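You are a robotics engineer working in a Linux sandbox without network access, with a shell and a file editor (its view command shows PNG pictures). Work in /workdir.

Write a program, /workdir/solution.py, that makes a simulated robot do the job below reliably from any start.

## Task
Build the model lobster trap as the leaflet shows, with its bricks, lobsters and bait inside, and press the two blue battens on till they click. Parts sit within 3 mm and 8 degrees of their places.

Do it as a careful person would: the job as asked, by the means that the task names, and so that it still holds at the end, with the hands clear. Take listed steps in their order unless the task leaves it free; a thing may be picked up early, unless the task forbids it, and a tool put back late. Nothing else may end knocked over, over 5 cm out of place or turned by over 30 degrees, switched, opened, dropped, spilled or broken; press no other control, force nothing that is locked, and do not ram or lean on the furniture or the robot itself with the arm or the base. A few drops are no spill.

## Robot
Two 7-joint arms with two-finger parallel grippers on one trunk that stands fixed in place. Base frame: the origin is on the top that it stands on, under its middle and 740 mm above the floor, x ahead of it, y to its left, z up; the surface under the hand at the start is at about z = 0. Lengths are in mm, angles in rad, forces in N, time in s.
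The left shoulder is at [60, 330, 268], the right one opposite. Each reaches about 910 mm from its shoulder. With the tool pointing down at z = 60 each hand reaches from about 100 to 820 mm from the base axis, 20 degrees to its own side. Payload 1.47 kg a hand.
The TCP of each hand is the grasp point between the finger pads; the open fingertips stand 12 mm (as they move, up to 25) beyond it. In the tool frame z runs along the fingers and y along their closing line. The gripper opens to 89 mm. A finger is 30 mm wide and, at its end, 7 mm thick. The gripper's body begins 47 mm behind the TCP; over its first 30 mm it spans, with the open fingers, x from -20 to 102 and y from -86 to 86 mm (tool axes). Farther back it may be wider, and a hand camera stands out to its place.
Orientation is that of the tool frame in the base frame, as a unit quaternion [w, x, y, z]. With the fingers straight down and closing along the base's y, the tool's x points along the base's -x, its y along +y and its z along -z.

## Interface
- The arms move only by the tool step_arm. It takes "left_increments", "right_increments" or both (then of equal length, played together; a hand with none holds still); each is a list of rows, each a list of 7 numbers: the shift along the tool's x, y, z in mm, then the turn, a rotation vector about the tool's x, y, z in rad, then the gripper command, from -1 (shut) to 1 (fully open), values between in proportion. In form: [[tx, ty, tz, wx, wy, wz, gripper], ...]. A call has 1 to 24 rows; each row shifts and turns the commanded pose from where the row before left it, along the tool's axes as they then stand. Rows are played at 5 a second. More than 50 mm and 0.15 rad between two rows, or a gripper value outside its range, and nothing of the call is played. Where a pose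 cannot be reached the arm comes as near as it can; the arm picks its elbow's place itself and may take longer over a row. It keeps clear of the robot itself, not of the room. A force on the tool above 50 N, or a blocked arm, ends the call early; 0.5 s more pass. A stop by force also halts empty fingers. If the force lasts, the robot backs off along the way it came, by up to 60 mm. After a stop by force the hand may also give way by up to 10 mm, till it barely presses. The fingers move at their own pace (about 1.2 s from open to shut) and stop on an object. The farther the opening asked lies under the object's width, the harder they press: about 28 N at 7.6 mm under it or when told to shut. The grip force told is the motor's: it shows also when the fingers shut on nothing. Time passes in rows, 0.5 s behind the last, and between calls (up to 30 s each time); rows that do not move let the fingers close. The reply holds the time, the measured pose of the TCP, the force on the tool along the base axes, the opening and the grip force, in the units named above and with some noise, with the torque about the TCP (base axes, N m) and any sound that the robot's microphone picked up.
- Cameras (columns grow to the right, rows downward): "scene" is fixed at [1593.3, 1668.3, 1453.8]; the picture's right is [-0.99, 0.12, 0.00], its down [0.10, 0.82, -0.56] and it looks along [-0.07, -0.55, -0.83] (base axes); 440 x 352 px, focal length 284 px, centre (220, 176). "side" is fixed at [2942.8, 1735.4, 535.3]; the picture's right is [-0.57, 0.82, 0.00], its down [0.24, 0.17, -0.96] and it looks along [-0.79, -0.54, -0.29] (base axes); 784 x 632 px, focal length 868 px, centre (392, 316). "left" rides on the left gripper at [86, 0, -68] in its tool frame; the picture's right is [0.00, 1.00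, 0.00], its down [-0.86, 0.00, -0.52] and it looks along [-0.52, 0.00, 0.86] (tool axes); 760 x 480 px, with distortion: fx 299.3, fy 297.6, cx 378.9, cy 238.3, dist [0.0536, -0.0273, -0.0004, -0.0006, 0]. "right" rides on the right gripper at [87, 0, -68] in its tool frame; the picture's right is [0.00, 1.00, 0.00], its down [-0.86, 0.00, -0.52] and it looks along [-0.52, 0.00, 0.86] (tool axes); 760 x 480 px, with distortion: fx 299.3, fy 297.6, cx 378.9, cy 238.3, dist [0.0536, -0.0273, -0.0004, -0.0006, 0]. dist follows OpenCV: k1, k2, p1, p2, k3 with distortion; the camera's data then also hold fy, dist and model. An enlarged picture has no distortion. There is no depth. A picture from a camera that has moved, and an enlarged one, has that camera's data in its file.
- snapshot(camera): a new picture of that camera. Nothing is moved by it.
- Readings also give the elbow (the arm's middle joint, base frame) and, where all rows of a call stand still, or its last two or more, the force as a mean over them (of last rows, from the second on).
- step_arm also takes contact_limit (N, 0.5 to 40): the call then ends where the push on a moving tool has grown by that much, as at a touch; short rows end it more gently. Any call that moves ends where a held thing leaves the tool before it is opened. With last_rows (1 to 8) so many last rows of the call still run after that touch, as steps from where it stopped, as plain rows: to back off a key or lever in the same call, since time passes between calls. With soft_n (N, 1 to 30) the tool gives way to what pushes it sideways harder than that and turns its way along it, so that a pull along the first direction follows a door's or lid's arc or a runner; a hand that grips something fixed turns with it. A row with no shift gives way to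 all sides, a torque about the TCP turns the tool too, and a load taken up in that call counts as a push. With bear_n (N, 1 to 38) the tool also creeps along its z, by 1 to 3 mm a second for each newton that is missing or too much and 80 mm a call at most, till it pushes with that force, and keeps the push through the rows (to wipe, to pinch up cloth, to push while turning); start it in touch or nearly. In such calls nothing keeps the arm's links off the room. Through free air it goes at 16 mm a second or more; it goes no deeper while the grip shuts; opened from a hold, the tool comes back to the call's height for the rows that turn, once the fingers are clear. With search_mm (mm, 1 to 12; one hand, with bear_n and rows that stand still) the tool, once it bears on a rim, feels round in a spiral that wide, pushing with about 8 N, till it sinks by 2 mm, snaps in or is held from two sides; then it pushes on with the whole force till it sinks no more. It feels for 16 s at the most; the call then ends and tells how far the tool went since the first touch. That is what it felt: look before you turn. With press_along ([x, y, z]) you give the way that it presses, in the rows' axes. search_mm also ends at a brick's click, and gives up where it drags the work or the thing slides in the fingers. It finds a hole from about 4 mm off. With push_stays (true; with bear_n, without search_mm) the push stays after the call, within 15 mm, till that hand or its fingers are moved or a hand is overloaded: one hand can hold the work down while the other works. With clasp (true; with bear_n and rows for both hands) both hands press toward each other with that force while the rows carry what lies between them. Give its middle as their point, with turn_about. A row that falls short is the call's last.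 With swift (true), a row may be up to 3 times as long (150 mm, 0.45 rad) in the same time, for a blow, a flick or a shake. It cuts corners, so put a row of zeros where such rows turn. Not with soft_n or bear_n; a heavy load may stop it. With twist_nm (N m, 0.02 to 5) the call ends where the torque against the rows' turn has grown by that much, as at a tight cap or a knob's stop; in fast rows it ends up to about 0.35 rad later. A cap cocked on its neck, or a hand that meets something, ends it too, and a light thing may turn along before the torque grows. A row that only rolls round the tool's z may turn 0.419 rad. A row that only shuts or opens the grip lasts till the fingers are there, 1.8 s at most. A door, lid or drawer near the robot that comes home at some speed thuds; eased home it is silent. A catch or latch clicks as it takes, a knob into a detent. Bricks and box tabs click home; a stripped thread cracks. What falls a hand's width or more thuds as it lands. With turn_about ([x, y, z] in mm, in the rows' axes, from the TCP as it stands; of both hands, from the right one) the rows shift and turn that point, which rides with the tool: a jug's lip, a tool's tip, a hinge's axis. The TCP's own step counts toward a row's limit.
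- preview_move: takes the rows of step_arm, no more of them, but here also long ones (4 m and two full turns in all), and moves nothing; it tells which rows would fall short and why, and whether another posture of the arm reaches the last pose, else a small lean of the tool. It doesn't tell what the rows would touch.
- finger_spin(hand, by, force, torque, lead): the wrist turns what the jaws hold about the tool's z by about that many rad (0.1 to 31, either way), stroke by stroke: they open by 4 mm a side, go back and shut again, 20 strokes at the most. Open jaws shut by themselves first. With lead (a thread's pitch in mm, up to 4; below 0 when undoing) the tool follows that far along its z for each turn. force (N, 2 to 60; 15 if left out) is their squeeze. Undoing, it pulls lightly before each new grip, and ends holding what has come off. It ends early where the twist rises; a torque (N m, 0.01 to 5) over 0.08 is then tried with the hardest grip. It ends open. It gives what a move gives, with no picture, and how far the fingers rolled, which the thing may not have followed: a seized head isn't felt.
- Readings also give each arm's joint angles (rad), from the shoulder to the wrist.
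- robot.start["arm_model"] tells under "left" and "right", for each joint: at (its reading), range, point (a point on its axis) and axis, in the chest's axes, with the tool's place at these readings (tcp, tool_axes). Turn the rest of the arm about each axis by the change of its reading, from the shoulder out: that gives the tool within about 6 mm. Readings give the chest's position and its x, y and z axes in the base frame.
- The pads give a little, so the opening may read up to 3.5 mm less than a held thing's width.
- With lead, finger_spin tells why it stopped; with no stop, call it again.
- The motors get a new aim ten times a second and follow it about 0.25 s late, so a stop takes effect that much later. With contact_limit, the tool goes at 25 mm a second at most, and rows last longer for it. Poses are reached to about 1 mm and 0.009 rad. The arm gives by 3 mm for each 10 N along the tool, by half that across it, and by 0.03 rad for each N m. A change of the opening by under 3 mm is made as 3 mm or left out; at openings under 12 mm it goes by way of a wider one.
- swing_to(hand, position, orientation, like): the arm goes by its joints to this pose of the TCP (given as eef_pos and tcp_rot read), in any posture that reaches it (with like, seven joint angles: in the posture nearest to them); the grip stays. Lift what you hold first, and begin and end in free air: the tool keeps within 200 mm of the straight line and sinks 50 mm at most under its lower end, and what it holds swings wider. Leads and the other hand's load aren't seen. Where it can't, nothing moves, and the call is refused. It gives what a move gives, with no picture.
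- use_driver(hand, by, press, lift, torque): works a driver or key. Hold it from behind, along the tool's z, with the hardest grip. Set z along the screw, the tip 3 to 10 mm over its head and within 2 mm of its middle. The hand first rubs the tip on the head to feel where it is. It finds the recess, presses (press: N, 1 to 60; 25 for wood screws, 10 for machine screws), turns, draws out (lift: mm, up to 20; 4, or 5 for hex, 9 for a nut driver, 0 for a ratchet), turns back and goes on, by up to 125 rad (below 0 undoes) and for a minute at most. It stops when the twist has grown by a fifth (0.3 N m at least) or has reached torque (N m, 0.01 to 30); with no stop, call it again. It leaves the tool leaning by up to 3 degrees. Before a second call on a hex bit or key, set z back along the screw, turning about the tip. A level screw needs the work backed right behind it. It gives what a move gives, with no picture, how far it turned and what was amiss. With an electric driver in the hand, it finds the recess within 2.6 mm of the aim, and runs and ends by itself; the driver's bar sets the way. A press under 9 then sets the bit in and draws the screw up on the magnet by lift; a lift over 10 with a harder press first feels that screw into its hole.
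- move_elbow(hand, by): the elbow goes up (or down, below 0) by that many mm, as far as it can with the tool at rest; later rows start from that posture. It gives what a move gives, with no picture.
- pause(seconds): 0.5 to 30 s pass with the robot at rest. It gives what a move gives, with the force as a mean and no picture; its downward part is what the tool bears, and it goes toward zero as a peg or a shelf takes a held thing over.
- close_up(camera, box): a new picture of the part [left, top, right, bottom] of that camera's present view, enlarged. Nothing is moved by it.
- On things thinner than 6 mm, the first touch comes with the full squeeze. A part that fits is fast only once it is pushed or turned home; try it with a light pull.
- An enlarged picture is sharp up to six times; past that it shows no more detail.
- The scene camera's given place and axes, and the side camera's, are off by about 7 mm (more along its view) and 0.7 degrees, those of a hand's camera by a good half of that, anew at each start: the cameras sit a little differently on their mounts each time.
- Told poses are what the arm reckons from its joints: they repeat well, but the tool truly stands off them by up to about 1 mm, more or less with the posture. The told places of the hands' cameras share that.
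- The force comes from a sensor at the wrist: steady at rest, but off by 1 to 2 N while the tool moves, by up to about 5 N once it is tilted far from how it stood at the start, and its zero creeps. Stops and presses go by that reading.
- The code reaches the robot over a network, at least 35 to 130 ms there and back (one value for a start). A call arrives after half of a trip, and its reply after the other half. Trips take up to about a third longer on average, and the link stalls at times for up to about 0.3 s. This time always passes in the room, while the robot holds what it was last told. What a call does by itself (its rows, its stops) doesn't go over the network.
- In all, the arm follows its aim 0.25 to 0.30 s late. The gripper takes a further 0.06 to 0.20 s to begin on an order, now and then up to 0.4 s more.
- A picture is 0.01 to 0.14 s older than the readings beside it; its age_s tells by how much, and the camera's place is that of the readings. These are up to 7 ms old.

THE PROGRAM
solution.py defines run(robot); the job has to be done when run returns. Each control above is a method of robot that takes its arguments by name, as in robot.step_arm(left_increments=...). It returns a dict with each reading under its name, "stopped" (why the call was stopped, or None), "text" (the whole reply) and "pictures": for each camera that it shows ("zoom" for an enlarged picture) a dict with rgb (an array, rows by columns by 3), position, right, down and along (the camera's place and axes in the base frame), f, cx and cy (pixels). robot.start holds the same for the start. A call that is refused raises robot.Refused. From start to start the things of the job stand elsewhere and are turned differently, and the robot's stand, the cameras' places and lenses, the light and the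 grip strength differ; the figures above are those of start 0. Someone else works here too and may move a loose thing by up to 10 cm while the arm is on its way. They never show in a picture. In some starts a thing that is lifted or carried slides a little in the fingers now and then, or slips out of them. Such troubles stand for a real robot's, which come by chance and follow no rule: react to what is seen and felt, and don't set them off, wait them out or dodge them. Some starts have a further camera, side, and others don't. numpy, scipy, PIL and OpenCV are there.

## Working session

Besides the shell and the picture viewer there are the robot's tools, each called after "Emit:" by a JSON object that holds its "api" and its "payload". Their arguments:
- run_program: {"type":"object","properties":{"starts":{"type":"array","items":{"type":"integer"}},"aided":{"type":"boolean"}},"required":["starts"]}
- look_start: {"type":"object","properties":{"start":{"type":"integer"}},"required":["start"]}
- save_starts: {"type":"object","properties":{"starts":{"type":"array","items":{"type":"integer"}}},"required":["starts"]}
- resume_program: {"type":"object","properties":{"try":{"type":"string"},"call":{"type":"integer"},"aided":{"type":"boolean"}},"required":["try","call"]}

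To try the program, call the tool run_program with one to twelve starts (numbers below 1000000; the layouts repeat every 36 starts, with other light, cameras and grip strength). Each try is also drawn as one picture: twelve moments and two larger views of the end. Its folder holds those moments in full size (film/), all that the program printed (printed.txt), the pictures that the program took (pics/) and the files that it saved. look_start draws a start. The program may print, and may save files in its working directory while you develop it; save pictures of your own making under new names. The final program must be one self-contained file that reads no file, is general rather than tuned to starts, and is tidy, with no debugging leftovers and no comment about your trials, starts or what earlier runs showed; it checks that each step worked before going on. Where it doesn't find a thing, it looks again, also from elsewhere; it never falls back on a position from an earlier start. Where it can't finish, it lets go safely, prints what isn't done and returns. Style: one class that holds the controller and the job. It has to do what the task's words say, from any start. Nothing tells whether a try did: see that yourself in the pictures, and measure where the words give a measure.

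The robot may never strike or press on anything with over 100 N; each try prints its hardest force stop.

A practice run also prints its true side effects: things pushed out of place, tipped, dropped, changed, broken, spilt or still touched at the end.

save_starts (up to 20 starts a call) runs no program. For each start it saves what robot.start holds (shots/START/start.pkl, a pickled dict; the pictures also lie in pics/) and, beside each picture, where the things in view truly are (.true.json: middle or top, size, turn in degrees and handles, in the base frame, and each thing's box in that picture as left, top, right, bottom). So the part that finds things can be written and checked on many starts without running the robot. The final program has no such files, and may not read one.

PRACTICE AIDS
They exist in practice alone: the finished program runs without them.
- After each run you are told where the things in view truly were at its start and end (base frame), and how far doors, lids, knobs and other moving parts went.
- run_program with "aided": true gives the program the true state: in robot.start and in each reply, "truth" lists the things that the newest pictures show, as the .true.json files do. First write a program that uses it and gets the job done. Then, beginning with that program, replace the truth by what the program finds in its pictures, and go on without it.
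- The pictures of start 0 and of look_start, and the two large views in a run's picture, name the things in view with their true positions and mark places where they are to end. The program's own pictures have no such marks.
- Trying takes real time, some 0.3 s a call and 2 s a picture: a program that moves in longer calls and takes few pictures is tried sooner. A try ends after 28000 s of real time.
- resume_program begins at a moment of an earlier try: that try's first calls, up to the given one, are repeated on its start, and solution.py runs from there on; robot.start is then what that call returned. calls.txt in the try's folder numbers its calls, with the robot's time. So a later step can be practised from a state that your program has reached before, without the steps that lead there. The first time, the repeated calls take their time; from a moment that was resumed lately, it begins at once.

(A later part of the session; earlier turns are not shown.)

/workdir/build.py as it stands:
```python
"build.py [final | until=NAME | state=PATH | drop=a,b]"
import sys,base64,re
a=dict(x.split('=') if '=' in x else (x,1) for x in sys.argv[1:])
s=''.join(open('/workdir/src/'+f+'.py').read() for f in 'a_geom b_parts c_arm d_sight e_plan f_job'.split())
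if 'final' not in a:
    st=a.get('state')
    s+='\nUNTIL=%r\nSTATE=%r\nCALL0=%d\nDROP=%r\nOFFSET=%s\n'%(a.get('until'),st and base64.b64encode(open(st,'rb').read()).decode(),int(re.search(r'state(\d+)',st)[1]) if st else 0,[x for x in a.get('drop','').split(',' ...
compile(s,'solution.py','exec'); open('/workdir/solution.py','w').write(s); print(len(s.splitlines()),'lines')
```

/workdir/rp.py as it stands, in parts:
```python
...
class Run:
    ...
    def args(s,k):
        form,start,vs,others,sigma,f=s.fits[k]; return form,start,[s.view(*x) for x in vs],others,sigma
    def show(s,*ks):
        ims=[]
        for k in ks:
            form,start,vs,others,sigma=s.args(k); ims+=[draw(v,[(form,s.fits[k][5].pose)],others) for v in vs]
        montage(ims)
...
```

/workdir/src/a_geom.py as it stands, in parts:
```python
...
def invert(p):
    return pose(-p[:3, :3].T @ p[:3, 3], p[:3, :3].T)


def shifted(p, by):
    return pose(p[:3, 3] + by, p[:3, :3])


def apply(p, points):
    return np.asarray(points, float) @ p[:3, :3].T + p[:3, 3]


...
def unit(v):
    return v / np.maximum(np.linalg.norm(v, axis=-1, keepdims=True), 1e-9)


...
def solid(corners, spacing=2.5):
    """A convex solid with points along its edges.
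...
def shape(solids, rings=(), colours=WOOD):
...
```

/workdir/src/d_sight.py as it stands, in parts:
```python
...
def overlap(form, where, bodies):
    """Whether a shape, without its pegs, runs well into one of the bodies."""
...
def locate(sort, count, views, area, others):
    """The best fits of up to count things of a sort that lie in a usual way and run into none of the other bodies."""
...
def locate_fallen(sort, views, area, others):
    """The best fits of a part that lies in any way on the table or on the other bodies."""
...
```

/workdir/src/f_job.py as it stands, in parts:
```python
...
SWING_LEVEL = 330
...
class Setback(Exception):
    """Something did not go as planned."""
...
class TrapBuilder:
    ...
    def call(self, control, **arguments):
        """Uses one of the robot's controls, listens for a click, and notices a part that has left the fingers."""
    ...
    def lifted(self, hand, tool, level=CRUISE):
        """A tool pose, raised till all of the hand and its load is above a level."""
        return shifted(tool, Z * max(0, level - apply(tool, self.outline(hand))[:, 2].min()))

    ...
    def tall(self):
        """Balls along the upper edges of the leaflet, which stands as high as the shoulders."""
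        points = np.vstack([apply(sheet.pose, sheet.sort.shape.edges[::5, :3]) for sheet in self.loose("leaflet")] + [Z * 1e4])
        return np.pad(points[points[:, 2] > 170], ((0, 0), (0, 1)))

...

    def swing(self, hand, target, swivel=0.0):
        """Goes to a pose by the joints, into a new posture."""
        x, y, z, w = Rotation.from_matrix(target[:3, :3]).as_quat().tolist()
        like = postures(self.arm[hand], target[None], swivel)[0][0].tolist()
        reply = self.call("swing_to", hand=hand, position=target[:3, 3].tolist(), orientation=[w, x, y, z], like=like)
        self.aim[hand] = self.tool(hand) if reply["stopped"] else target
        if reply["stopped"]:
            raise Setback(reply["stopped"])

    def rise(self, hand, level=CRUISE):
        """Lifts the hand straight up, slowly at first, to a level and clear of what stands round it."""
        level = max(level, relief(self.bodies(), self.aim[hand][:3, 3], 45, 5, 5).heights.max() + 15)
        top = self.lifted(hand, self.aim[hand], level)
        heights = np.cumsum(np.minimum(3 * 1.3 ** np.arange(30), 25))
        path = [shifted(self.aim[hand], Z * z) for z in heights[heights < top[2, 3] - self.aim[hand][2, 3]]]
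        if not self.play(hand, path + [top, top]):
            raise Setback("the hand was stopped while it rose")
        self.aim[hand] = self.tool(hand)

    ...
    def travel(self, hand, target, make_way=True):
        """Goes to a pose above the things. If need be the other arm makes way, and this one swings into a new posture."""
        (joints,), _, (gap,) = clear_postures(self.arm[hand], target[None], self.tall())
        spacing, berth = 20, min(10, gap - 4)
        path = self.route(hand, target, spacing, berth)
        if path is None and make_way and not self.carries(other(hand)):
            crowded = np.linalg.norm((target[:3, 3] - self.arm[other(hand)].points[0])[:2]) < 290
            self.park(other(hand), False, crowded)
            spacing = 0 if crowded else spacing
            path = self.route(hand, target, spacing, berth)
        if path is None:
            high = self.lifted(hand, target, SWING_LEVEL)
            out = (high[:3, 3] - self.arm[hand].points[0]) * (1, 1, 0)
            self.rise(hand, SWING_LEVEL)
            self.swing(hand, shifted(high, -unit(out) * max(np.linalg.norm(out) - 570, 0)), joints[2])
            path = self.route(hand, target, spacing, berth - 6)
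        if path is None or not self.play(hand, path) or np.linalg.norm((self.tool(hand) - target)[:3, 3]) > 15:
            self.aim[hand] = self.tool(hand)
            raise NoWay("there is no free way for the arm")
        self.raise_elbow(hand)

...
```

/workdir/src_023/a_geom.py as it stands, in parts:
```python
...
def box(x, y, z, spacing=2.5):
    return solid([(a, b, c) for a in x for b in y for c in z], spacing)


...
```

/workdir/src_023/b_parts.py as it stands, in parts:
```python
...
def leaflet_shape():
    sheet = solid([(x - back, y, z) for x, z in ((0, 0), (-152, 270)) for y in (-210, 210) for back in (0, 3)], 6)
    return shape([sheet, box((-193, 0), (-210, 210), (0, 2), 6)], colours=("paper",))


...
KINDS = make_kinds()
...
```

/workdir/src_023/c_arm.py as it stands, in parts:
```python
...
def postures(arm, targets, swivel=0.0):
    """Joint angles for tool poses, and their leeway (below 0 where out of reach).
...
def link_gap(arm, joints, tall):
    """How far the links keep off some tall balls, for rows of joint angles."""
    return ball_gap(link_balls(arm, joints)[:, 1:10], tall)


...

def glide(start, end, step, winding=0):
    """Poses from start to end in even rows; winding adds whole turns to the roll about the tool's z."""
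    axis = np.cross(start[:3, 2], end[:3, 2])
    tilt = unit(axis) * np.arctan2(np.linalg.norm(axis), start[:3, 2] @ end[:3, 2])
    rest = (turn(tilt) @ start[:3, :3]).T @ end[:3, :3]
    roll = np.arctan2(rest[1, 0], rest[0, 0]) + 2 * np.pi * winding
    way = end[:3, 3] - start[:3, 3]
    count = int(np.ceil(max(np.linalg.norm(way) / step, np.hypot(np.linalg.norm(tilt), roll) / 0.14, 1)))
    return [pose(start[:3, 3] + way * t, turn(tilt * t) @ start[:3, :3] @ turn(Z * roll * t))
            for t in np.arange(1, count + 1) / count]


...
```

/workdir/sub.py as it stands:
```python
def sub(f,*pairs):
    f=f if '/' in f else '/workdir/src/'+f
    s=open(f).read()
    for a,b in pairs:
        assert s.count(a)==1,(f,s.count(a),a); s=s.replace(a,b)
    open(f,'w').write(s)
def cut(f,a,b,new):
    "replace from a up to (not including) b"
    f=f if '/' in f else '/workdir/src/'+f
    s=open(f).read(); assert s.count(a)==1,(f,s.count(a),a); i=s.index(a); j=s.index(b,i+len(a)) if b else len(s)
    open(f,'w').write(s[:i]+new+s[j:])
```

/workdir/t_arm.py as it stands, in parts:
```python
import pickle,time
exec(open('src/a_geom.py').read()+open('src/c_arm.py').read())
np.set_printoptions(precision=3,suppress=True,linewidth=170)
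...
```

View /workdir/runs/023_start53/film.png

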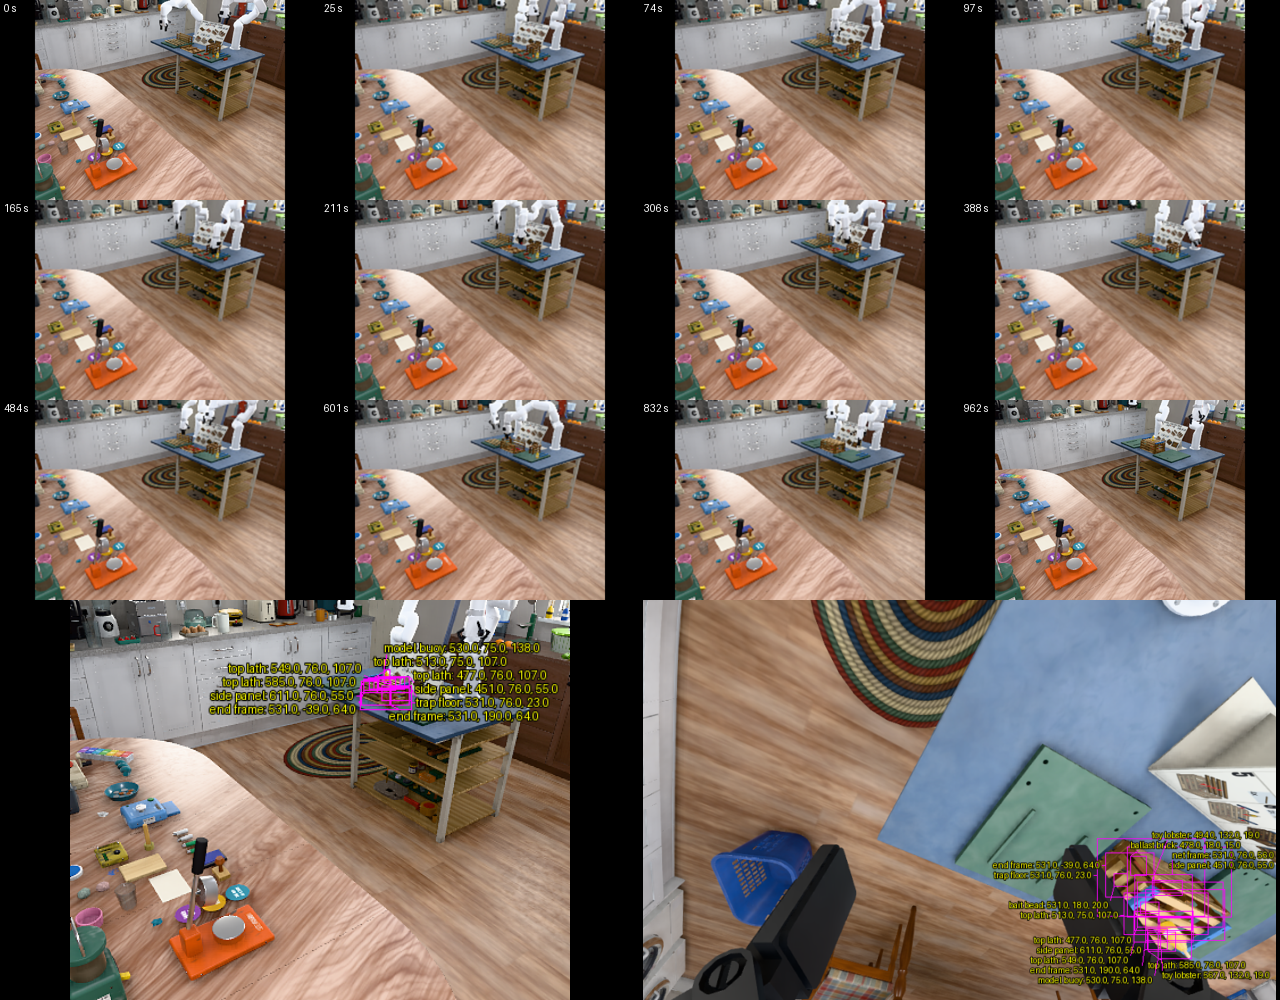

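```bash
cd /workdir && python - <<'EOF'
from sub import *
cut('src/f_job.py','    def swing(self','    def rise(self','''    def swing(self, hand, target, swivel=0.0):
        """Goes to a pose by the joints, into a new posture. The arm is drawn in while it passes close by the leaflet."""
        arm, joints, stops = self.arm[hand], self.joints(hand), [(target, swivel)]
        if link_gap(arm, np.linspace(joints, postures(arm, target[None], swivel)[0][0], 12)[1:-1], self.tall()).min() < 18:
            stops[:0] = (drawn_in(arm, self.aim[hand], 430), joints[2]), (drawn_in(arm, target, 430), swivel)
        for tool, roll in stops:
            x, y, z, w = Rotation.from_matrix(tool[:3, :3]).as_quat().tolist()
            reply = self.call("swing_to", hand=hand, position=tool[:3, 3].tolist(), orientation=[w, x, y, z],
                              like=postures(arm, tool[None], roll)[0][0].tolist())
            self.aim[hand] = self.tool(hand) if reply["stopped"] else tool
            if reply["stopped"]:
                raise Setback(reply["stopped"])

''')
sub('src/f_job.py',('''            high = self.lifted(hand, target, SWING_LEVEL)
            out = (high[:3, 3] - self.arm[hand].points[0]) * (1, 1, 0)
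            self.rise(hand, SWING_LEVEL)
            self.swing(hand, shifted(high, -unit(out) * max(np.linalg.norm(out) - 570, 0)), joints[2])
''','''            self.rise(hand, SWING_LEVEL)
            self.swing(hand, drawn_in(self.arm[hand], self.lifted(hand, target, SWING_LEVEL), 570), joints[2])
'''))
sub('src/c_arm.py',('def glide(','''def drawn_in(arm, tool, radius):
    """A tool pose, brought level toward the shoulder till it is within a radius of it."""
    out = (tool[:3, 3] - arm.points[0]) * (1, 1, 0)
    return shifted(tool, -unit(out) * max(np.linalg.norm(out) - radius, 0))


def glide('''))
EOF
. ./lg.sh; grep -n "SETBACK" runs/023_start{59,102,137,133}/log.txt | sed 's/  */ /g' | cut -c1-130 | head -30
```

```text
runs/023_start59/log.txt:83:56 175 47 366 SETBACK swing_to was refused: it found no way there; nothing moved
runs/023_start59/log.txt:215:134 331 55 678 SETBACK the brick slipped out of the fingers
runs/023_start59/log.txt:707:404 842 91 1754 SETBACK the batten isn't where it was
runs/023_start102/log.txt:655:381 754 86 1533 SETBACK the buoy slipped out of the fingers
runs/023_start102/log.txt:728:423 849 93 1705 SETBACK the batten isn't where it was
runs/023_start137/log.txt:714:415 792 87 1666 SETBACK the batten isn't where it was
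runs/023_start133/log.txt:202:125 297 54 644 SETBACK the brick slipped out of the fingers
runs/023_start133/log.txt:767:461 929 103 2052 SETBACK the buoy doesn't go into its seat
runs/023_start133/log.txt:772:464 938 103 2072 SETBACK the buoy slipped out of the fingers
runs/023_start133/log.txt:856:519 1076 141 2288 SETBACK the fingers can't get at the buoy
runs/023_start133/log.txt:873:528 1098 146 2320 SETBACK the fingers can't get at the buoy
runs/023_start133/log.txt:889:536 1114 151 2345 SETBACK the fingers can't get at the buoy
runs/023_start133/log.txt:905:544 1130 156 2366 SETBACK the fingers can't get at the buoy
runs/023_start133/log.txt:921:552 1146 161 2391 SETBACK the fingers can't get at the buoy
runs/023_start133/log.txt:937:560 1162 166 2414 SETBACK the fingers can't get at the buoy
runs/023_start133/log.txt:953:568 1178 171 2439 SETBACK the fingers can't get at the buoy
runs/023_start133/log.txt:969:576 1194 175 2462 SETBACK the fingers can't get at the buoy
```

```bash
cd /workdir && f(){ sed -n "$2" runs/023_start$1/log.txt | sed 's/  */ /g; s/^\([0-9]*\) [0-9]* [0-9]* [0-9]*/\1/; s/ e \[.*q3/ q3/' | cut -c1-150; echo; }; f 59 70,90p; f 59 697,725p | grep -v " > "; f 102 720,745p | grep -v " > "; f 137 706,730p | grep -v " > "; f 133 772,860p | grep "fallen\|locate\|review\|buoy \["
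```

```text
49 search bead
49 plan right 1.29 24 34 [240.45 275.77 31.92] z [-0. -0. -1.] to [497.5 51.5 19. ] z [-0. -0. -1.] True
49 pick True
49 park left False 
50 > step l 8 [138.2 160.4 344.4] q3 -0.14 q7 -1.65 L363 
50 swing left [-20. 790. 490.]
51 > swin l 0 [-20.4 790.1 490.1] q3 -0.08 q7 -1.75 L446 
52 > step r 24 [268.5 242.6 163.8] q3 0.31 q7 1.87 L43 
53 > step r 5 [240.6 276.3 151.8] q3 0.26 q7 2.19 L38 
54 > move r 0 12.226749289047575 [240.6 276.3 151.8] q3 0.26 q7 2.19 L38 
54 watch left bead [497.5 51.5 5. ] [-0. 0. 26.92]
55 > step l 2 [-19.9 790.1 489.9] q3 -0.08 q7 -1.75 L446 
55 swing left [450.63 317.31 384.76] 0.0
56 SETBACK swing_to was refused: it found no way there; nothing moved
57 #22 bead [18] sh 0.89 ti 0.97 n 76 d [ 0.27 -0.32 0.01] deg [-0. 0. 0.]
58 > step r 15 8 [241.2 276.7 80.4] q3 0.24 q7 2.20 L33 
59 #23 bead [19] sh 0.94 ti 0.96 n 80 d [-0.08 0.09 0.03] deg [-0. -0. -0.]
60 > step r 2 8 [240.8 275.6 74.2] q3 0.24 q7 2.20 L33 
61 > step r 9 8 [240.7 275.3 44.7] q3 0.23 q7 2.21 L31 
62 > step r 1 [240.5 275.7 44.8] q3 0.23 q7 2.21 L31 
63 > step r 12 [240. 275. 167.1] q3 0.25 q7 2.18 L40 

398 pick True
398 park left False 
399 swing left [-20. 790. 490.]
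401 watch left batten [534.72 96.02 112. ] [-0. 0. 26.99]
402 #211 batten [143] sh 0.93 ti 0.99 n 198 d [-0.25 -0.59 0.06] deg [-0.01 0.01 -0. ]
404 #212 batten [144] sh 0.01 ti 0.00 n 198 d [ 0.02 0.01 -0. ] deg [ 0. -0. -0.]
404 SETBACK the batten isn't where it was
404 recover
406 review [155.42 176.76 23.38]
406 inspect [155.42 176.76 20. ] 200 3
406 park right False 
409 swing left [227.49 237.22 356.21] 0.0
418 #213 batten [145, 146, 147] sh 0.95 ti 1.00 n 758 d [ 0.1 -0.33 0.42] deg [-0.01 0.02 0.2 ]
418 #214 batten [145, 146, 147] sh 0.00 ti 0.00 n 758 d [-0.01 -0.01 0. ] deg [-0. 0. 0.]

417 pick True
419 watch right batten [ 469.04 -156.81 122. ] [ -0. 0. -15.99]
421 #213 batten [148] sh 0.90 ti 0.99 n 198 d [-0.71 -0.38 0.1 ] deg [-0. 0.04 0.2 ]
423 #214 batten [149] sh 0.00 ti 0.00 n 198 d [-0. -0. 0.] deg [0. 0. 0.01]
423 SETBACK the batten isn't where it was
423 recover
425 review [427.65 311.89 23.36]
425 inspect [427.65 311.89 20. ] 200 3
431 #215 batten [150, 151, 152] sh 0.80 ti 1.00 n 768 d [ 0.17 -0.14 0.06] deg [ 0. -0.03 0.02]
431 #216 batten [150, 151, 152] sh 0.00 ti 0.00 n 710 d [-0.02 -0.03 0. ] deg [0. 0. 0.01]
431 #217 tray [150, 151, 152] sh 0.86 ti 0.99 n 665 d [-0.18 -0.45 -0.16] deg [-0.06 -0.12 0. ]
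431 locate #218 batten [150, 151, 152] 0.78/1.00[424. 251. 24.] 0.11/0.60[497. 406. 9.]
431 STATE 431 rss 346
431 fit_in batten [-115. 0. 112.]
431 fetch batten [-115. 0. 112.]
431 search batten
431 plan left 0.87 16 26 [423.96 250.52 23.86] z [ 0.01 -0.03 -1. ] to [ 469.04 -156.81 117. ] z [ 0. 0. -1.] True

409 pick True
410 watch right batten [694.78 -56.83 122. ] [-14. 0. -19.24]
413 #214 batten [146] sh 0.84 ti 0.86 n 172 d [-1.31 -0.52 0.09] deg [-0. 0.06 -0.25]
415 #215 batten [147] sh 0.01 ti 0.00 n 198 d [-0. -0.11 0. ] deg [0. 0. 0.17]
415 SETBACK the batten isn't where it was
415 recover
417 review [407.73 322. 23.44]
417 inspect [407.73 322. 20. ] 200 3
423 #216 batten [148, 149, 150] sh 0.01 ti 0.00 n 710 d [-0.05 -0.07 -0. ] deg [ 0. 0. -0.15]
423 #217 tray [148, 149, 150] sh 0.87 ti 0.95 n 682 d [ 0. 0.24 -0.19] deg [-0.06 -0.02 0.01]
423 locate #218 batten [148, 149, 150] 0.77/0.99[425. 273. 23.]
423 STATE 423 rss 315
423 fit_in batten [115. 0. 112.]
423 fetch batten [115. 0. 112.]
423 search batten
423 plan right 2.34 16 26 [425.22 272.86 23.1 ] z [ 0.26 0.02 -0.97] to [694.78 -56.83 117. ] z [-0. 0.26 -0.97] True

467 review [551.3 413. 172.8]
473 locate buoy [155, 156, 157] 
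473 fallen #228 buoy [155, 156, 157] 0.28/1.00[549. 630. 4.]
473 fit_in buoy [ 0. 0. 102.]
473 fetch buoy [ 0. 0. 102.]
473 review [560. 460. 0.]
479 locate buoy [158, 159, 160] 
479 fallen #232 buoy [158, 159, 160] 0.26/1.00[644. 628. 4.] 0.26/1.00[540. 626. 10.]
479 review [560. 150. 0.]
487 locate #235 buoy [161, 162, 163] 0.36/0.92[475. -66. 37.] 0.46/0.00[416. -63. 15.]
487 fallen #236 buoy [161, 162, 163] 0.22/1.00[745. 255. 2.]
487 review [270. 460. 0.]
495 locate buoy [164, 165, 166] 
495 fallen #239 buoy [164, 165, 166] 0.27/0.95[108. 339. 8.]
495 review [270. 150. 0.]
502 locate buoy [167, 168, 169] 
502 fallen #240 buoy [167, 168, 169] 0.37/1.00[ 61. 282. 8.]
502 review [ 560. -150. 0.]
508 locate #243 buoy [170, 171, 172] 0.42/0.83[513. 49. 28.] 0.13/0.00[ 515. -359. 33.]
508 fallen #244 buoy [170, 171, 172] 0.25/0.99[ 743. -203. 4.]
508 review [ 270. -150. 0.]
519 locate #246 buoy [173, 174, 175] 0.59/0.96[233. 92. 49.] 0.00/0.00[190. 82. 33.]
519 fallen #247 buoy [173, 174, 175] 0.65/0.96[ 274. -206. 63.]
521 review [ 274.2 -205.64 62.61]
```

```bash
cd /workdir && python - <<'EOF'
from sub import *
sub('src/b_parts.py',('''    return shape([sheet, box((-193, 0), (-210, 210), (0, 2), 6)], colours=("paper",))''',
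'''    backing = solid([(x - back, y, z) for x, z in ((-3, 3), (-143, 252)) for y in (-200, 200) for back in (0, 16)])
    backing.edges = backing.edges[:0]  # it has no edges to show; it tells a drawing of a part from the part itself
    return shape([sheet, backing, box((-193, 0), (-210, 210), (0, 2), 6)], colours=("paper",))'''))
EOF
cat > t42.py <<'EOF'
from rp import *
R=Run('023_start133')
for k in (246,247):
    form,start,vs,others,area=R.args(k); f=R.fits[k][5]
    L=[(KINDS['leaflet'].shape,w,g) for fm,w,g in others if fm.colours==('paper',)]
    print(apply(f.pose,form.middle),apply(invert(L[0][1]),apply(f.pose,form.middle)),overlap(form,f.pose,L))
    others=[o for o in others if o[0].colours!=('paper',)]+L
    r=(locate_fallen(KINDS['buoy'],vs,area,others) if k==247 else locate(KINDS['buoy'],1,vs,area,others))
    print(k,' '.join('%.2f/%.2f%s'%(f.share,f.tint,apply(f.pose,form.middle).round()) for f in r))
R.show(246,247)
EOF
python t42.py
```

```text
[233.35  92.13  49.05] [-30.94 135.42  47.92] True
246 0.00/0.00[190.  82.  33.]
[ 274.2  -205.64   62.61] [ -28.87 -165.17   60.68] True
247 
```

View /workdir/v/a.png

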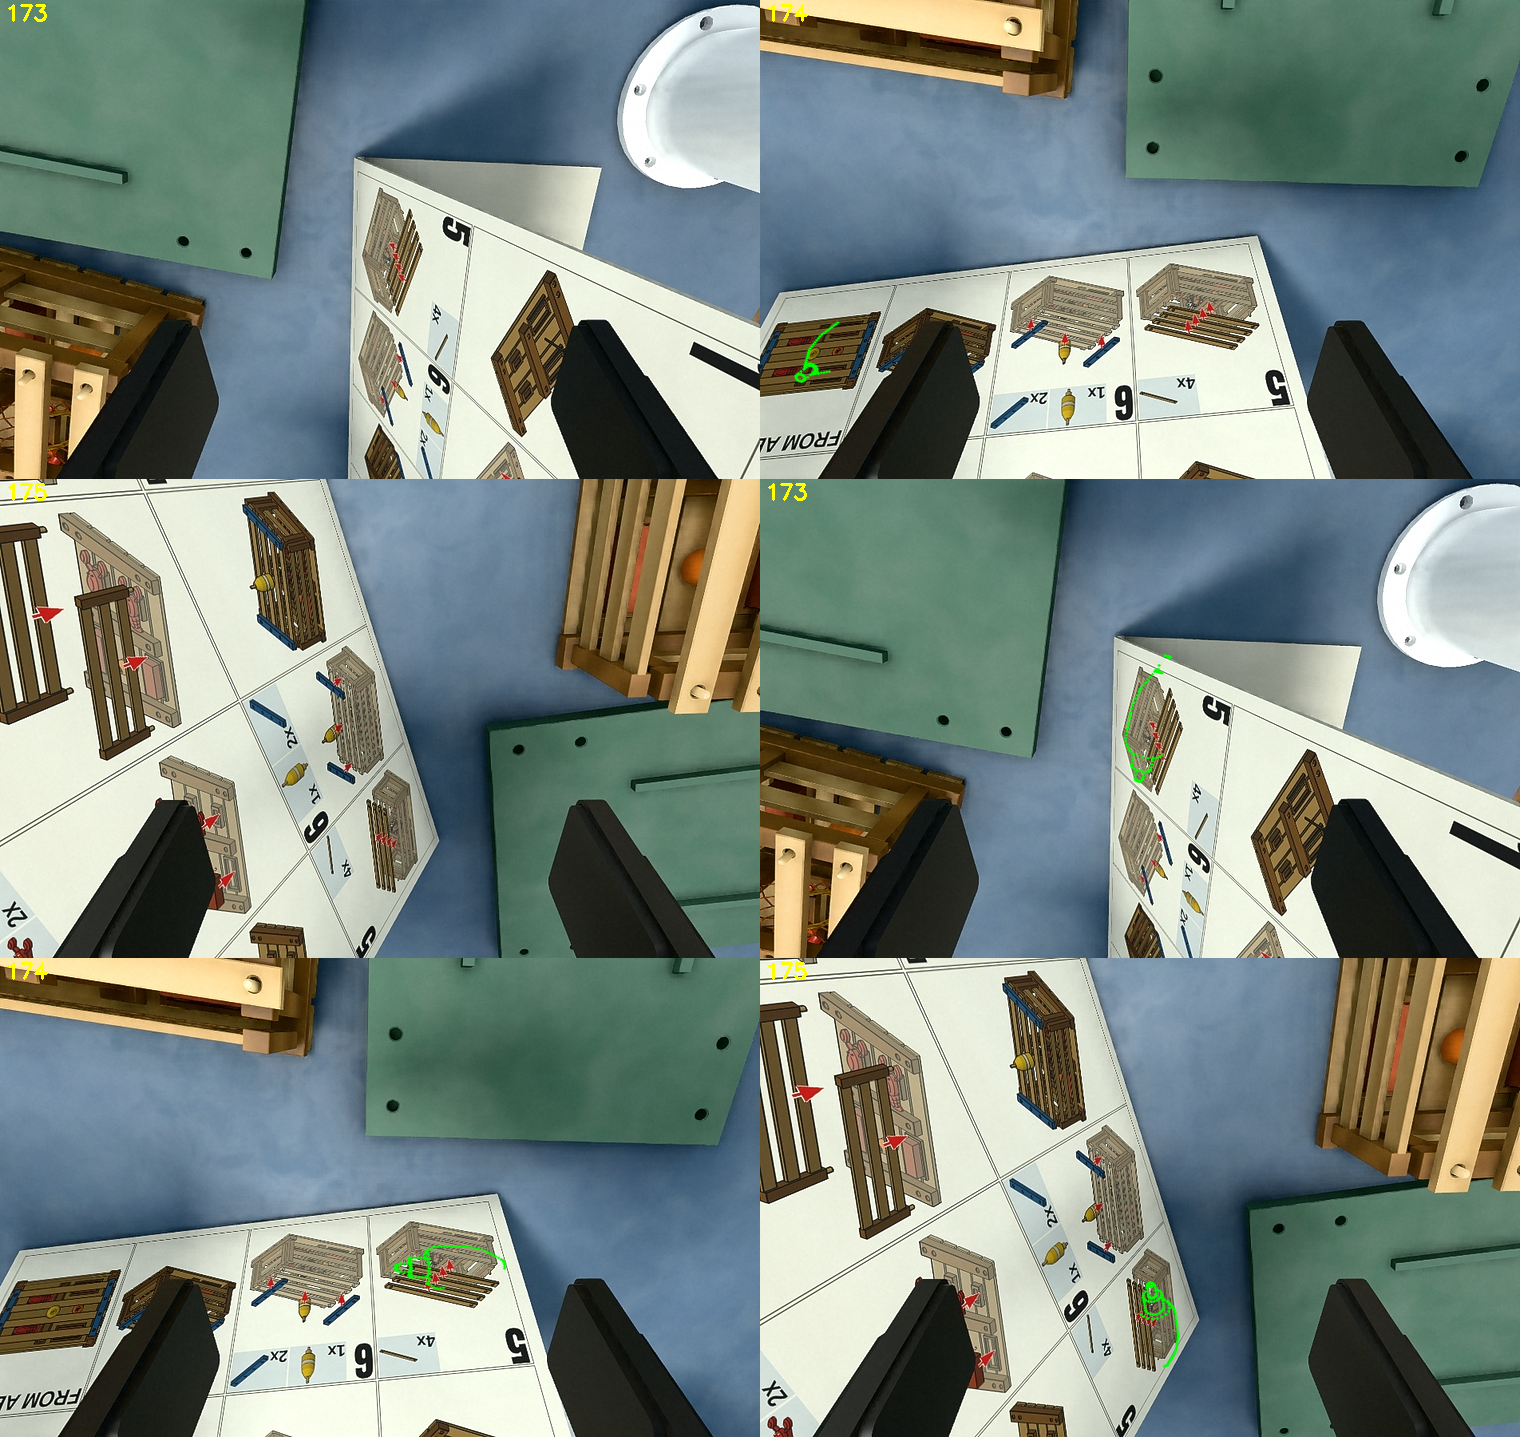

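```bash
cd /workdir && for d in runs/01[2459]_start* runs/023_start*; do grep -n "slipped" $d/log.txt | while IFS=: read n rest; do name=$(echo "$rest" | sed 's/.*the \(.*\) slipped.*/\1/'); prev=$(head -$((n-1)) $d/log.txt | grep " > " | tail -2 | sed 's/  */ /g; s/^[0-9]* [0-9]* [0-9]* [0-9]* > step//; s/ e \[.* g / g /; s/ q3.*//' | tr '\n' ' '); nxt=$(tail -n +$n $d/log.txt | grep -m1 " plan " | sed 's/  */ /g; s/.*plan [a-z]* [^ ]* [^ ]* [^ ]* //; s/ z .*//'); echo "${d#runs/} $name |$prev-> $nxt"; done; done | cut -c1-170
```

```text
012_start1 side panel | r 1 [ 386. -245. 102.1] g 4.8   r 12 [ 386.7 -245.3 232. ] g 0.0 stopped in row 12 (right hand): the held thing left the tool; the commanded pose 
012_start6 bead | l 11 [539.3 455.1 162.1] g 23.9   l 17 [506.2 45.6 160.9] g 0.0 heard: thud | stopped in row 16 (left hand): the held thing left the tool; the commanded
014_start0 side panel | r 1 [ 382.7 -232.7 101.5] g 4.8  r 12 [ 382.9 -232.8 174.2] g 0.0 -> [ 381.74 -233.37 50.72]
014_start5 side panel | r 1 [ 436.1 -267. 101.6] g 4.9  r 12 [ 435.1 -266.9 190.8] g 0.0 -> [ 436.34 -266.59 51.75]
014_start5 lath | r 1 [ 540.1 -270.6 52.6] g 18.1  r 11 [ 540.4 -270.3 166.7] g 0.0 -> [ 541.05 -269.59 29.55]
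014_start7 bead | l 12 [560.9 422.7 167.2] g 23.5  l 16 [483.5 -1.9 168.1] g 0.0 -> [509.94 87.54 20.45]
014_start7 lath | r 1 [ 582.2 -243.5 51.8] g 18.0  r 11 [ 581.5 -243.7 166.9] g 0.0 -> [ 584.19 -244.26 29.41]
014_start7 buoy | l 12 [563.6 472.6 190.5] g 29.5  l 24 [517.4 258.6 189.7] g 0.0 -> [448.07 372.61 32.79]
014_start8 side panel | r 1 [ 381. -423. 102.] g 4.7  r 12 [ 380.5 -422.7 197.7] g 0.0 -> [ 381.5 -423.39 51.3 ]
014_start8 end frame | r 1 [433.8 64.5 106.1] g 16.1  r 12 [434. 64.2 233.9] g 0.0 -> [434.18 65.07 60.62]
014_start8 batten | r 1 [434. 214.2 44.8] g 16.1  r 12 [433.5 214.1 70.1] g 0.0 -> [433.89 213.4 24.92]
015_start1 end frame | l 1 [402.7 351.1 107. ] g 16.0  l 12 [402.6 350.6 196.6] g 0.0 -> [403.06 350.9 60.28]
015_start6 brick | l 12 [566. 329.3 177.2] g 23.9  l 24 [517.8 41.7 177.7] g 0.0 -> [532.31 27.95 18.56]
015_start6 batten | l 1 [435.5 414.2 46.9] g 16.4  l 11 [434.8 413.3 124.7] g 0.0 -> [435.46 416.75 24.63]
015_start9 brick | l 1 [546.8 370.6 49.1] g 55.9  l 12 [546.4 370.6 78.7] g 27.6 -> [548.18 369.75 26.5 ]
015_start9 lath | r 1 [ 578.9 -235.6 53.2] g 17.9  r 11 [ 578.5 -235.4 105.5] g 0.0 -> [ 579.13 -234.89 29.65]
019_start15 side panel | l 1 [ 382.5 -228.7 102.8] g 4.8  l 12 [ 383.1 -228.7 155.7] g 0.0 -> [ 380.99 -227.86 51.89]
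019_start20 end frame | l 1 [434.4 305.5 106.3] g 16.0  l 12 [434.1 305.9 184.4] g 0.0 -> [434.85 304.76 60.47]
019_start20 net frame | l 12 [433.8 260.9 241.9] g 10.0  l 12 [433.7 260.9 241.6] g 0.0 -> [435.21 259.84 52.51]
019_start6 lath | r 1 [ 600. -253. 53.] g 18.1  r 11 [ 600.1 -253.1 137.6] g 0.0 -> [ 599.41 -253.26 29.51]
019_start6 lath | r 1 [ 599.3 -253.3 52.9] g 18.1  r 11 [ 600.3 -253.5 157.4] g 0.0 -> [ 600.47 -253.65 29.29]
019_start6 buoy | l 14 [404.6 586.6 359.7] g 29.6 427 845 82 1671 > swin l 0 [422. 568.1 353.2] g 0.0 -> [404.59 581.9 15.05]
023_start100 buoy | l 12 [559.9 376.7 190.7] g 30.0  l 15 [505.7 82.4 190.2] g 0.0 -> [453.08 209.07 32.68]
023_start102 buoy | l 12 [457.7 482. 169.8] g 29.5  l 21 [460.7 370.5 173.2] g 0.0 -> [514.24 483.54 15.08]
023_start132 side panel | r 1 [ 384.6 -330.5 101.6] g 4.8  r 12 [ 385.4 -330.4 159.6] g 0.0 -> [ 384.88 -331.3 51.25]
023_start133 brick | l 1 [547. 289.5 48.2] g 55.9  l 12 [547.4 290.1 169.7] g 23.2 -> [565.66 280.93 29.6 ]
023_start133 buoy | l 8 [535.3 26.9 185.9] g 29.7  l 24 [551.3 413. 172.8] g 0.0 -> 
023_start27 end frame | l 1 [419.7 252.5 106.6] g 16.0  l 12 [419.1 252.2 238.4] g 0.0 -> [420.94 252.13 60.57]
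023_start27 lath | r 1 [ 496.7 -330.1 52.6] g 17.9  r 11 [ 496.4 -330.1 158.5] g 0.0 -> [ 496.99 -329.14 29.56]
023_start59 brick | l 1 [358.8 126.9 48.4] g 56.1  l 12 [358.6 127.2 81.4] g 14.4 -> [350.53 125.47 26.63]
```

```bash
cd /workdir && python build.py && rm -rf src_024 && cp -r src src_024 && python t20.py 023_start39 2>&1 | tail -25 | cut -c1-170
```

```text
2292 lines
023_start39 missing [] ['lath [ 729. -175.   29.] [ 731. -170.   30.]', 'lath [ 696. -205.   29.] [ 697. -201.   30.]', 'lath [ 763. -144.   29.] [ 765. -139.   30.]', 's
```

```bash
cd /workdir && export OPENBLAS_NUM_THREADS=1; cat t20.py | head -30; (python t20.py 023_start100 023_start132 023_start137 023_start21 023_start59 & python t20.py 023_start102 023_start133 023_start19 023_start26 023_start27 023_start53; wait) 2>&1 | cut -c1-220
```

```text
"replay the survey's stock-taking offline"
from acc import *
for run in sys.argv[1:]:
    R=Run(run); f=sorted(glob.glob(R.dir+'/state*.pkl'),key=lambda f:int(f.split('state')[-1][:-4]))[0]; d=pickle.load(open(f,'rb')); b=R.state(); t0=time.process_time()
    L=open(R.dir+'/log.txt').read().split('STATE')[0]; sets=sorted(set(re.findall(r'locate .*lath \[([\d, ]+)\]',L))); scenes=[]
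    trays=b.loose('tray'); b.forget([t for t in b.loose() if t.sort.name!='leaflet'])
    for s in sets:
        vs=[R.view(int(n)) for n in s.split(',')]
        for v in vs: v.pose=twisted(v.told,b.mount[v.hand]); v.cast=d['cast'][v.hand]
        mid=np.mean([v.pose[:3,3] for v in vs],0); tray=min(trays,key=lambda t:np.linalg.norm(middle_of(t)-mid)); scenes.append((vs,b.area_round(middle_of(tray),340)))
    b.gather(scenes,PARTS); out=[]
    for t in b.loose():
        if t.sort.seats:
            m=true_mid(R,[v.n for s in scenes for v in s[0]],t.sort.name,middle_of(t))
            if m is None and t.sort.name!='batten' or m is not None and np.linalg.norm((m-middle_of(t))[:2])>3: out.append('%s %s %s'%(t.sort.name,middle_of(t).round(),m))
    print(run,'missing',[n for n in PARTS for k in range(b.missing(n))],out,'%.0fs'%(time.process_time()-t0),flush=True)
023_start100 missing [] [] 25s
023_start102 missing [] [] 28s
023_start132 missing [] [] 25s
023_start133 missing [] [] 25s
023_start137 missing [] [] 24s
023_start19 missing [] [] 27s
023_start21 missing [] [] 25s
023_start26 missing [] [] 25s
023_start59 missing [] [] 24s
023_start27 missing [] [] 25s
023_start53 missing [] [] 25s
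```

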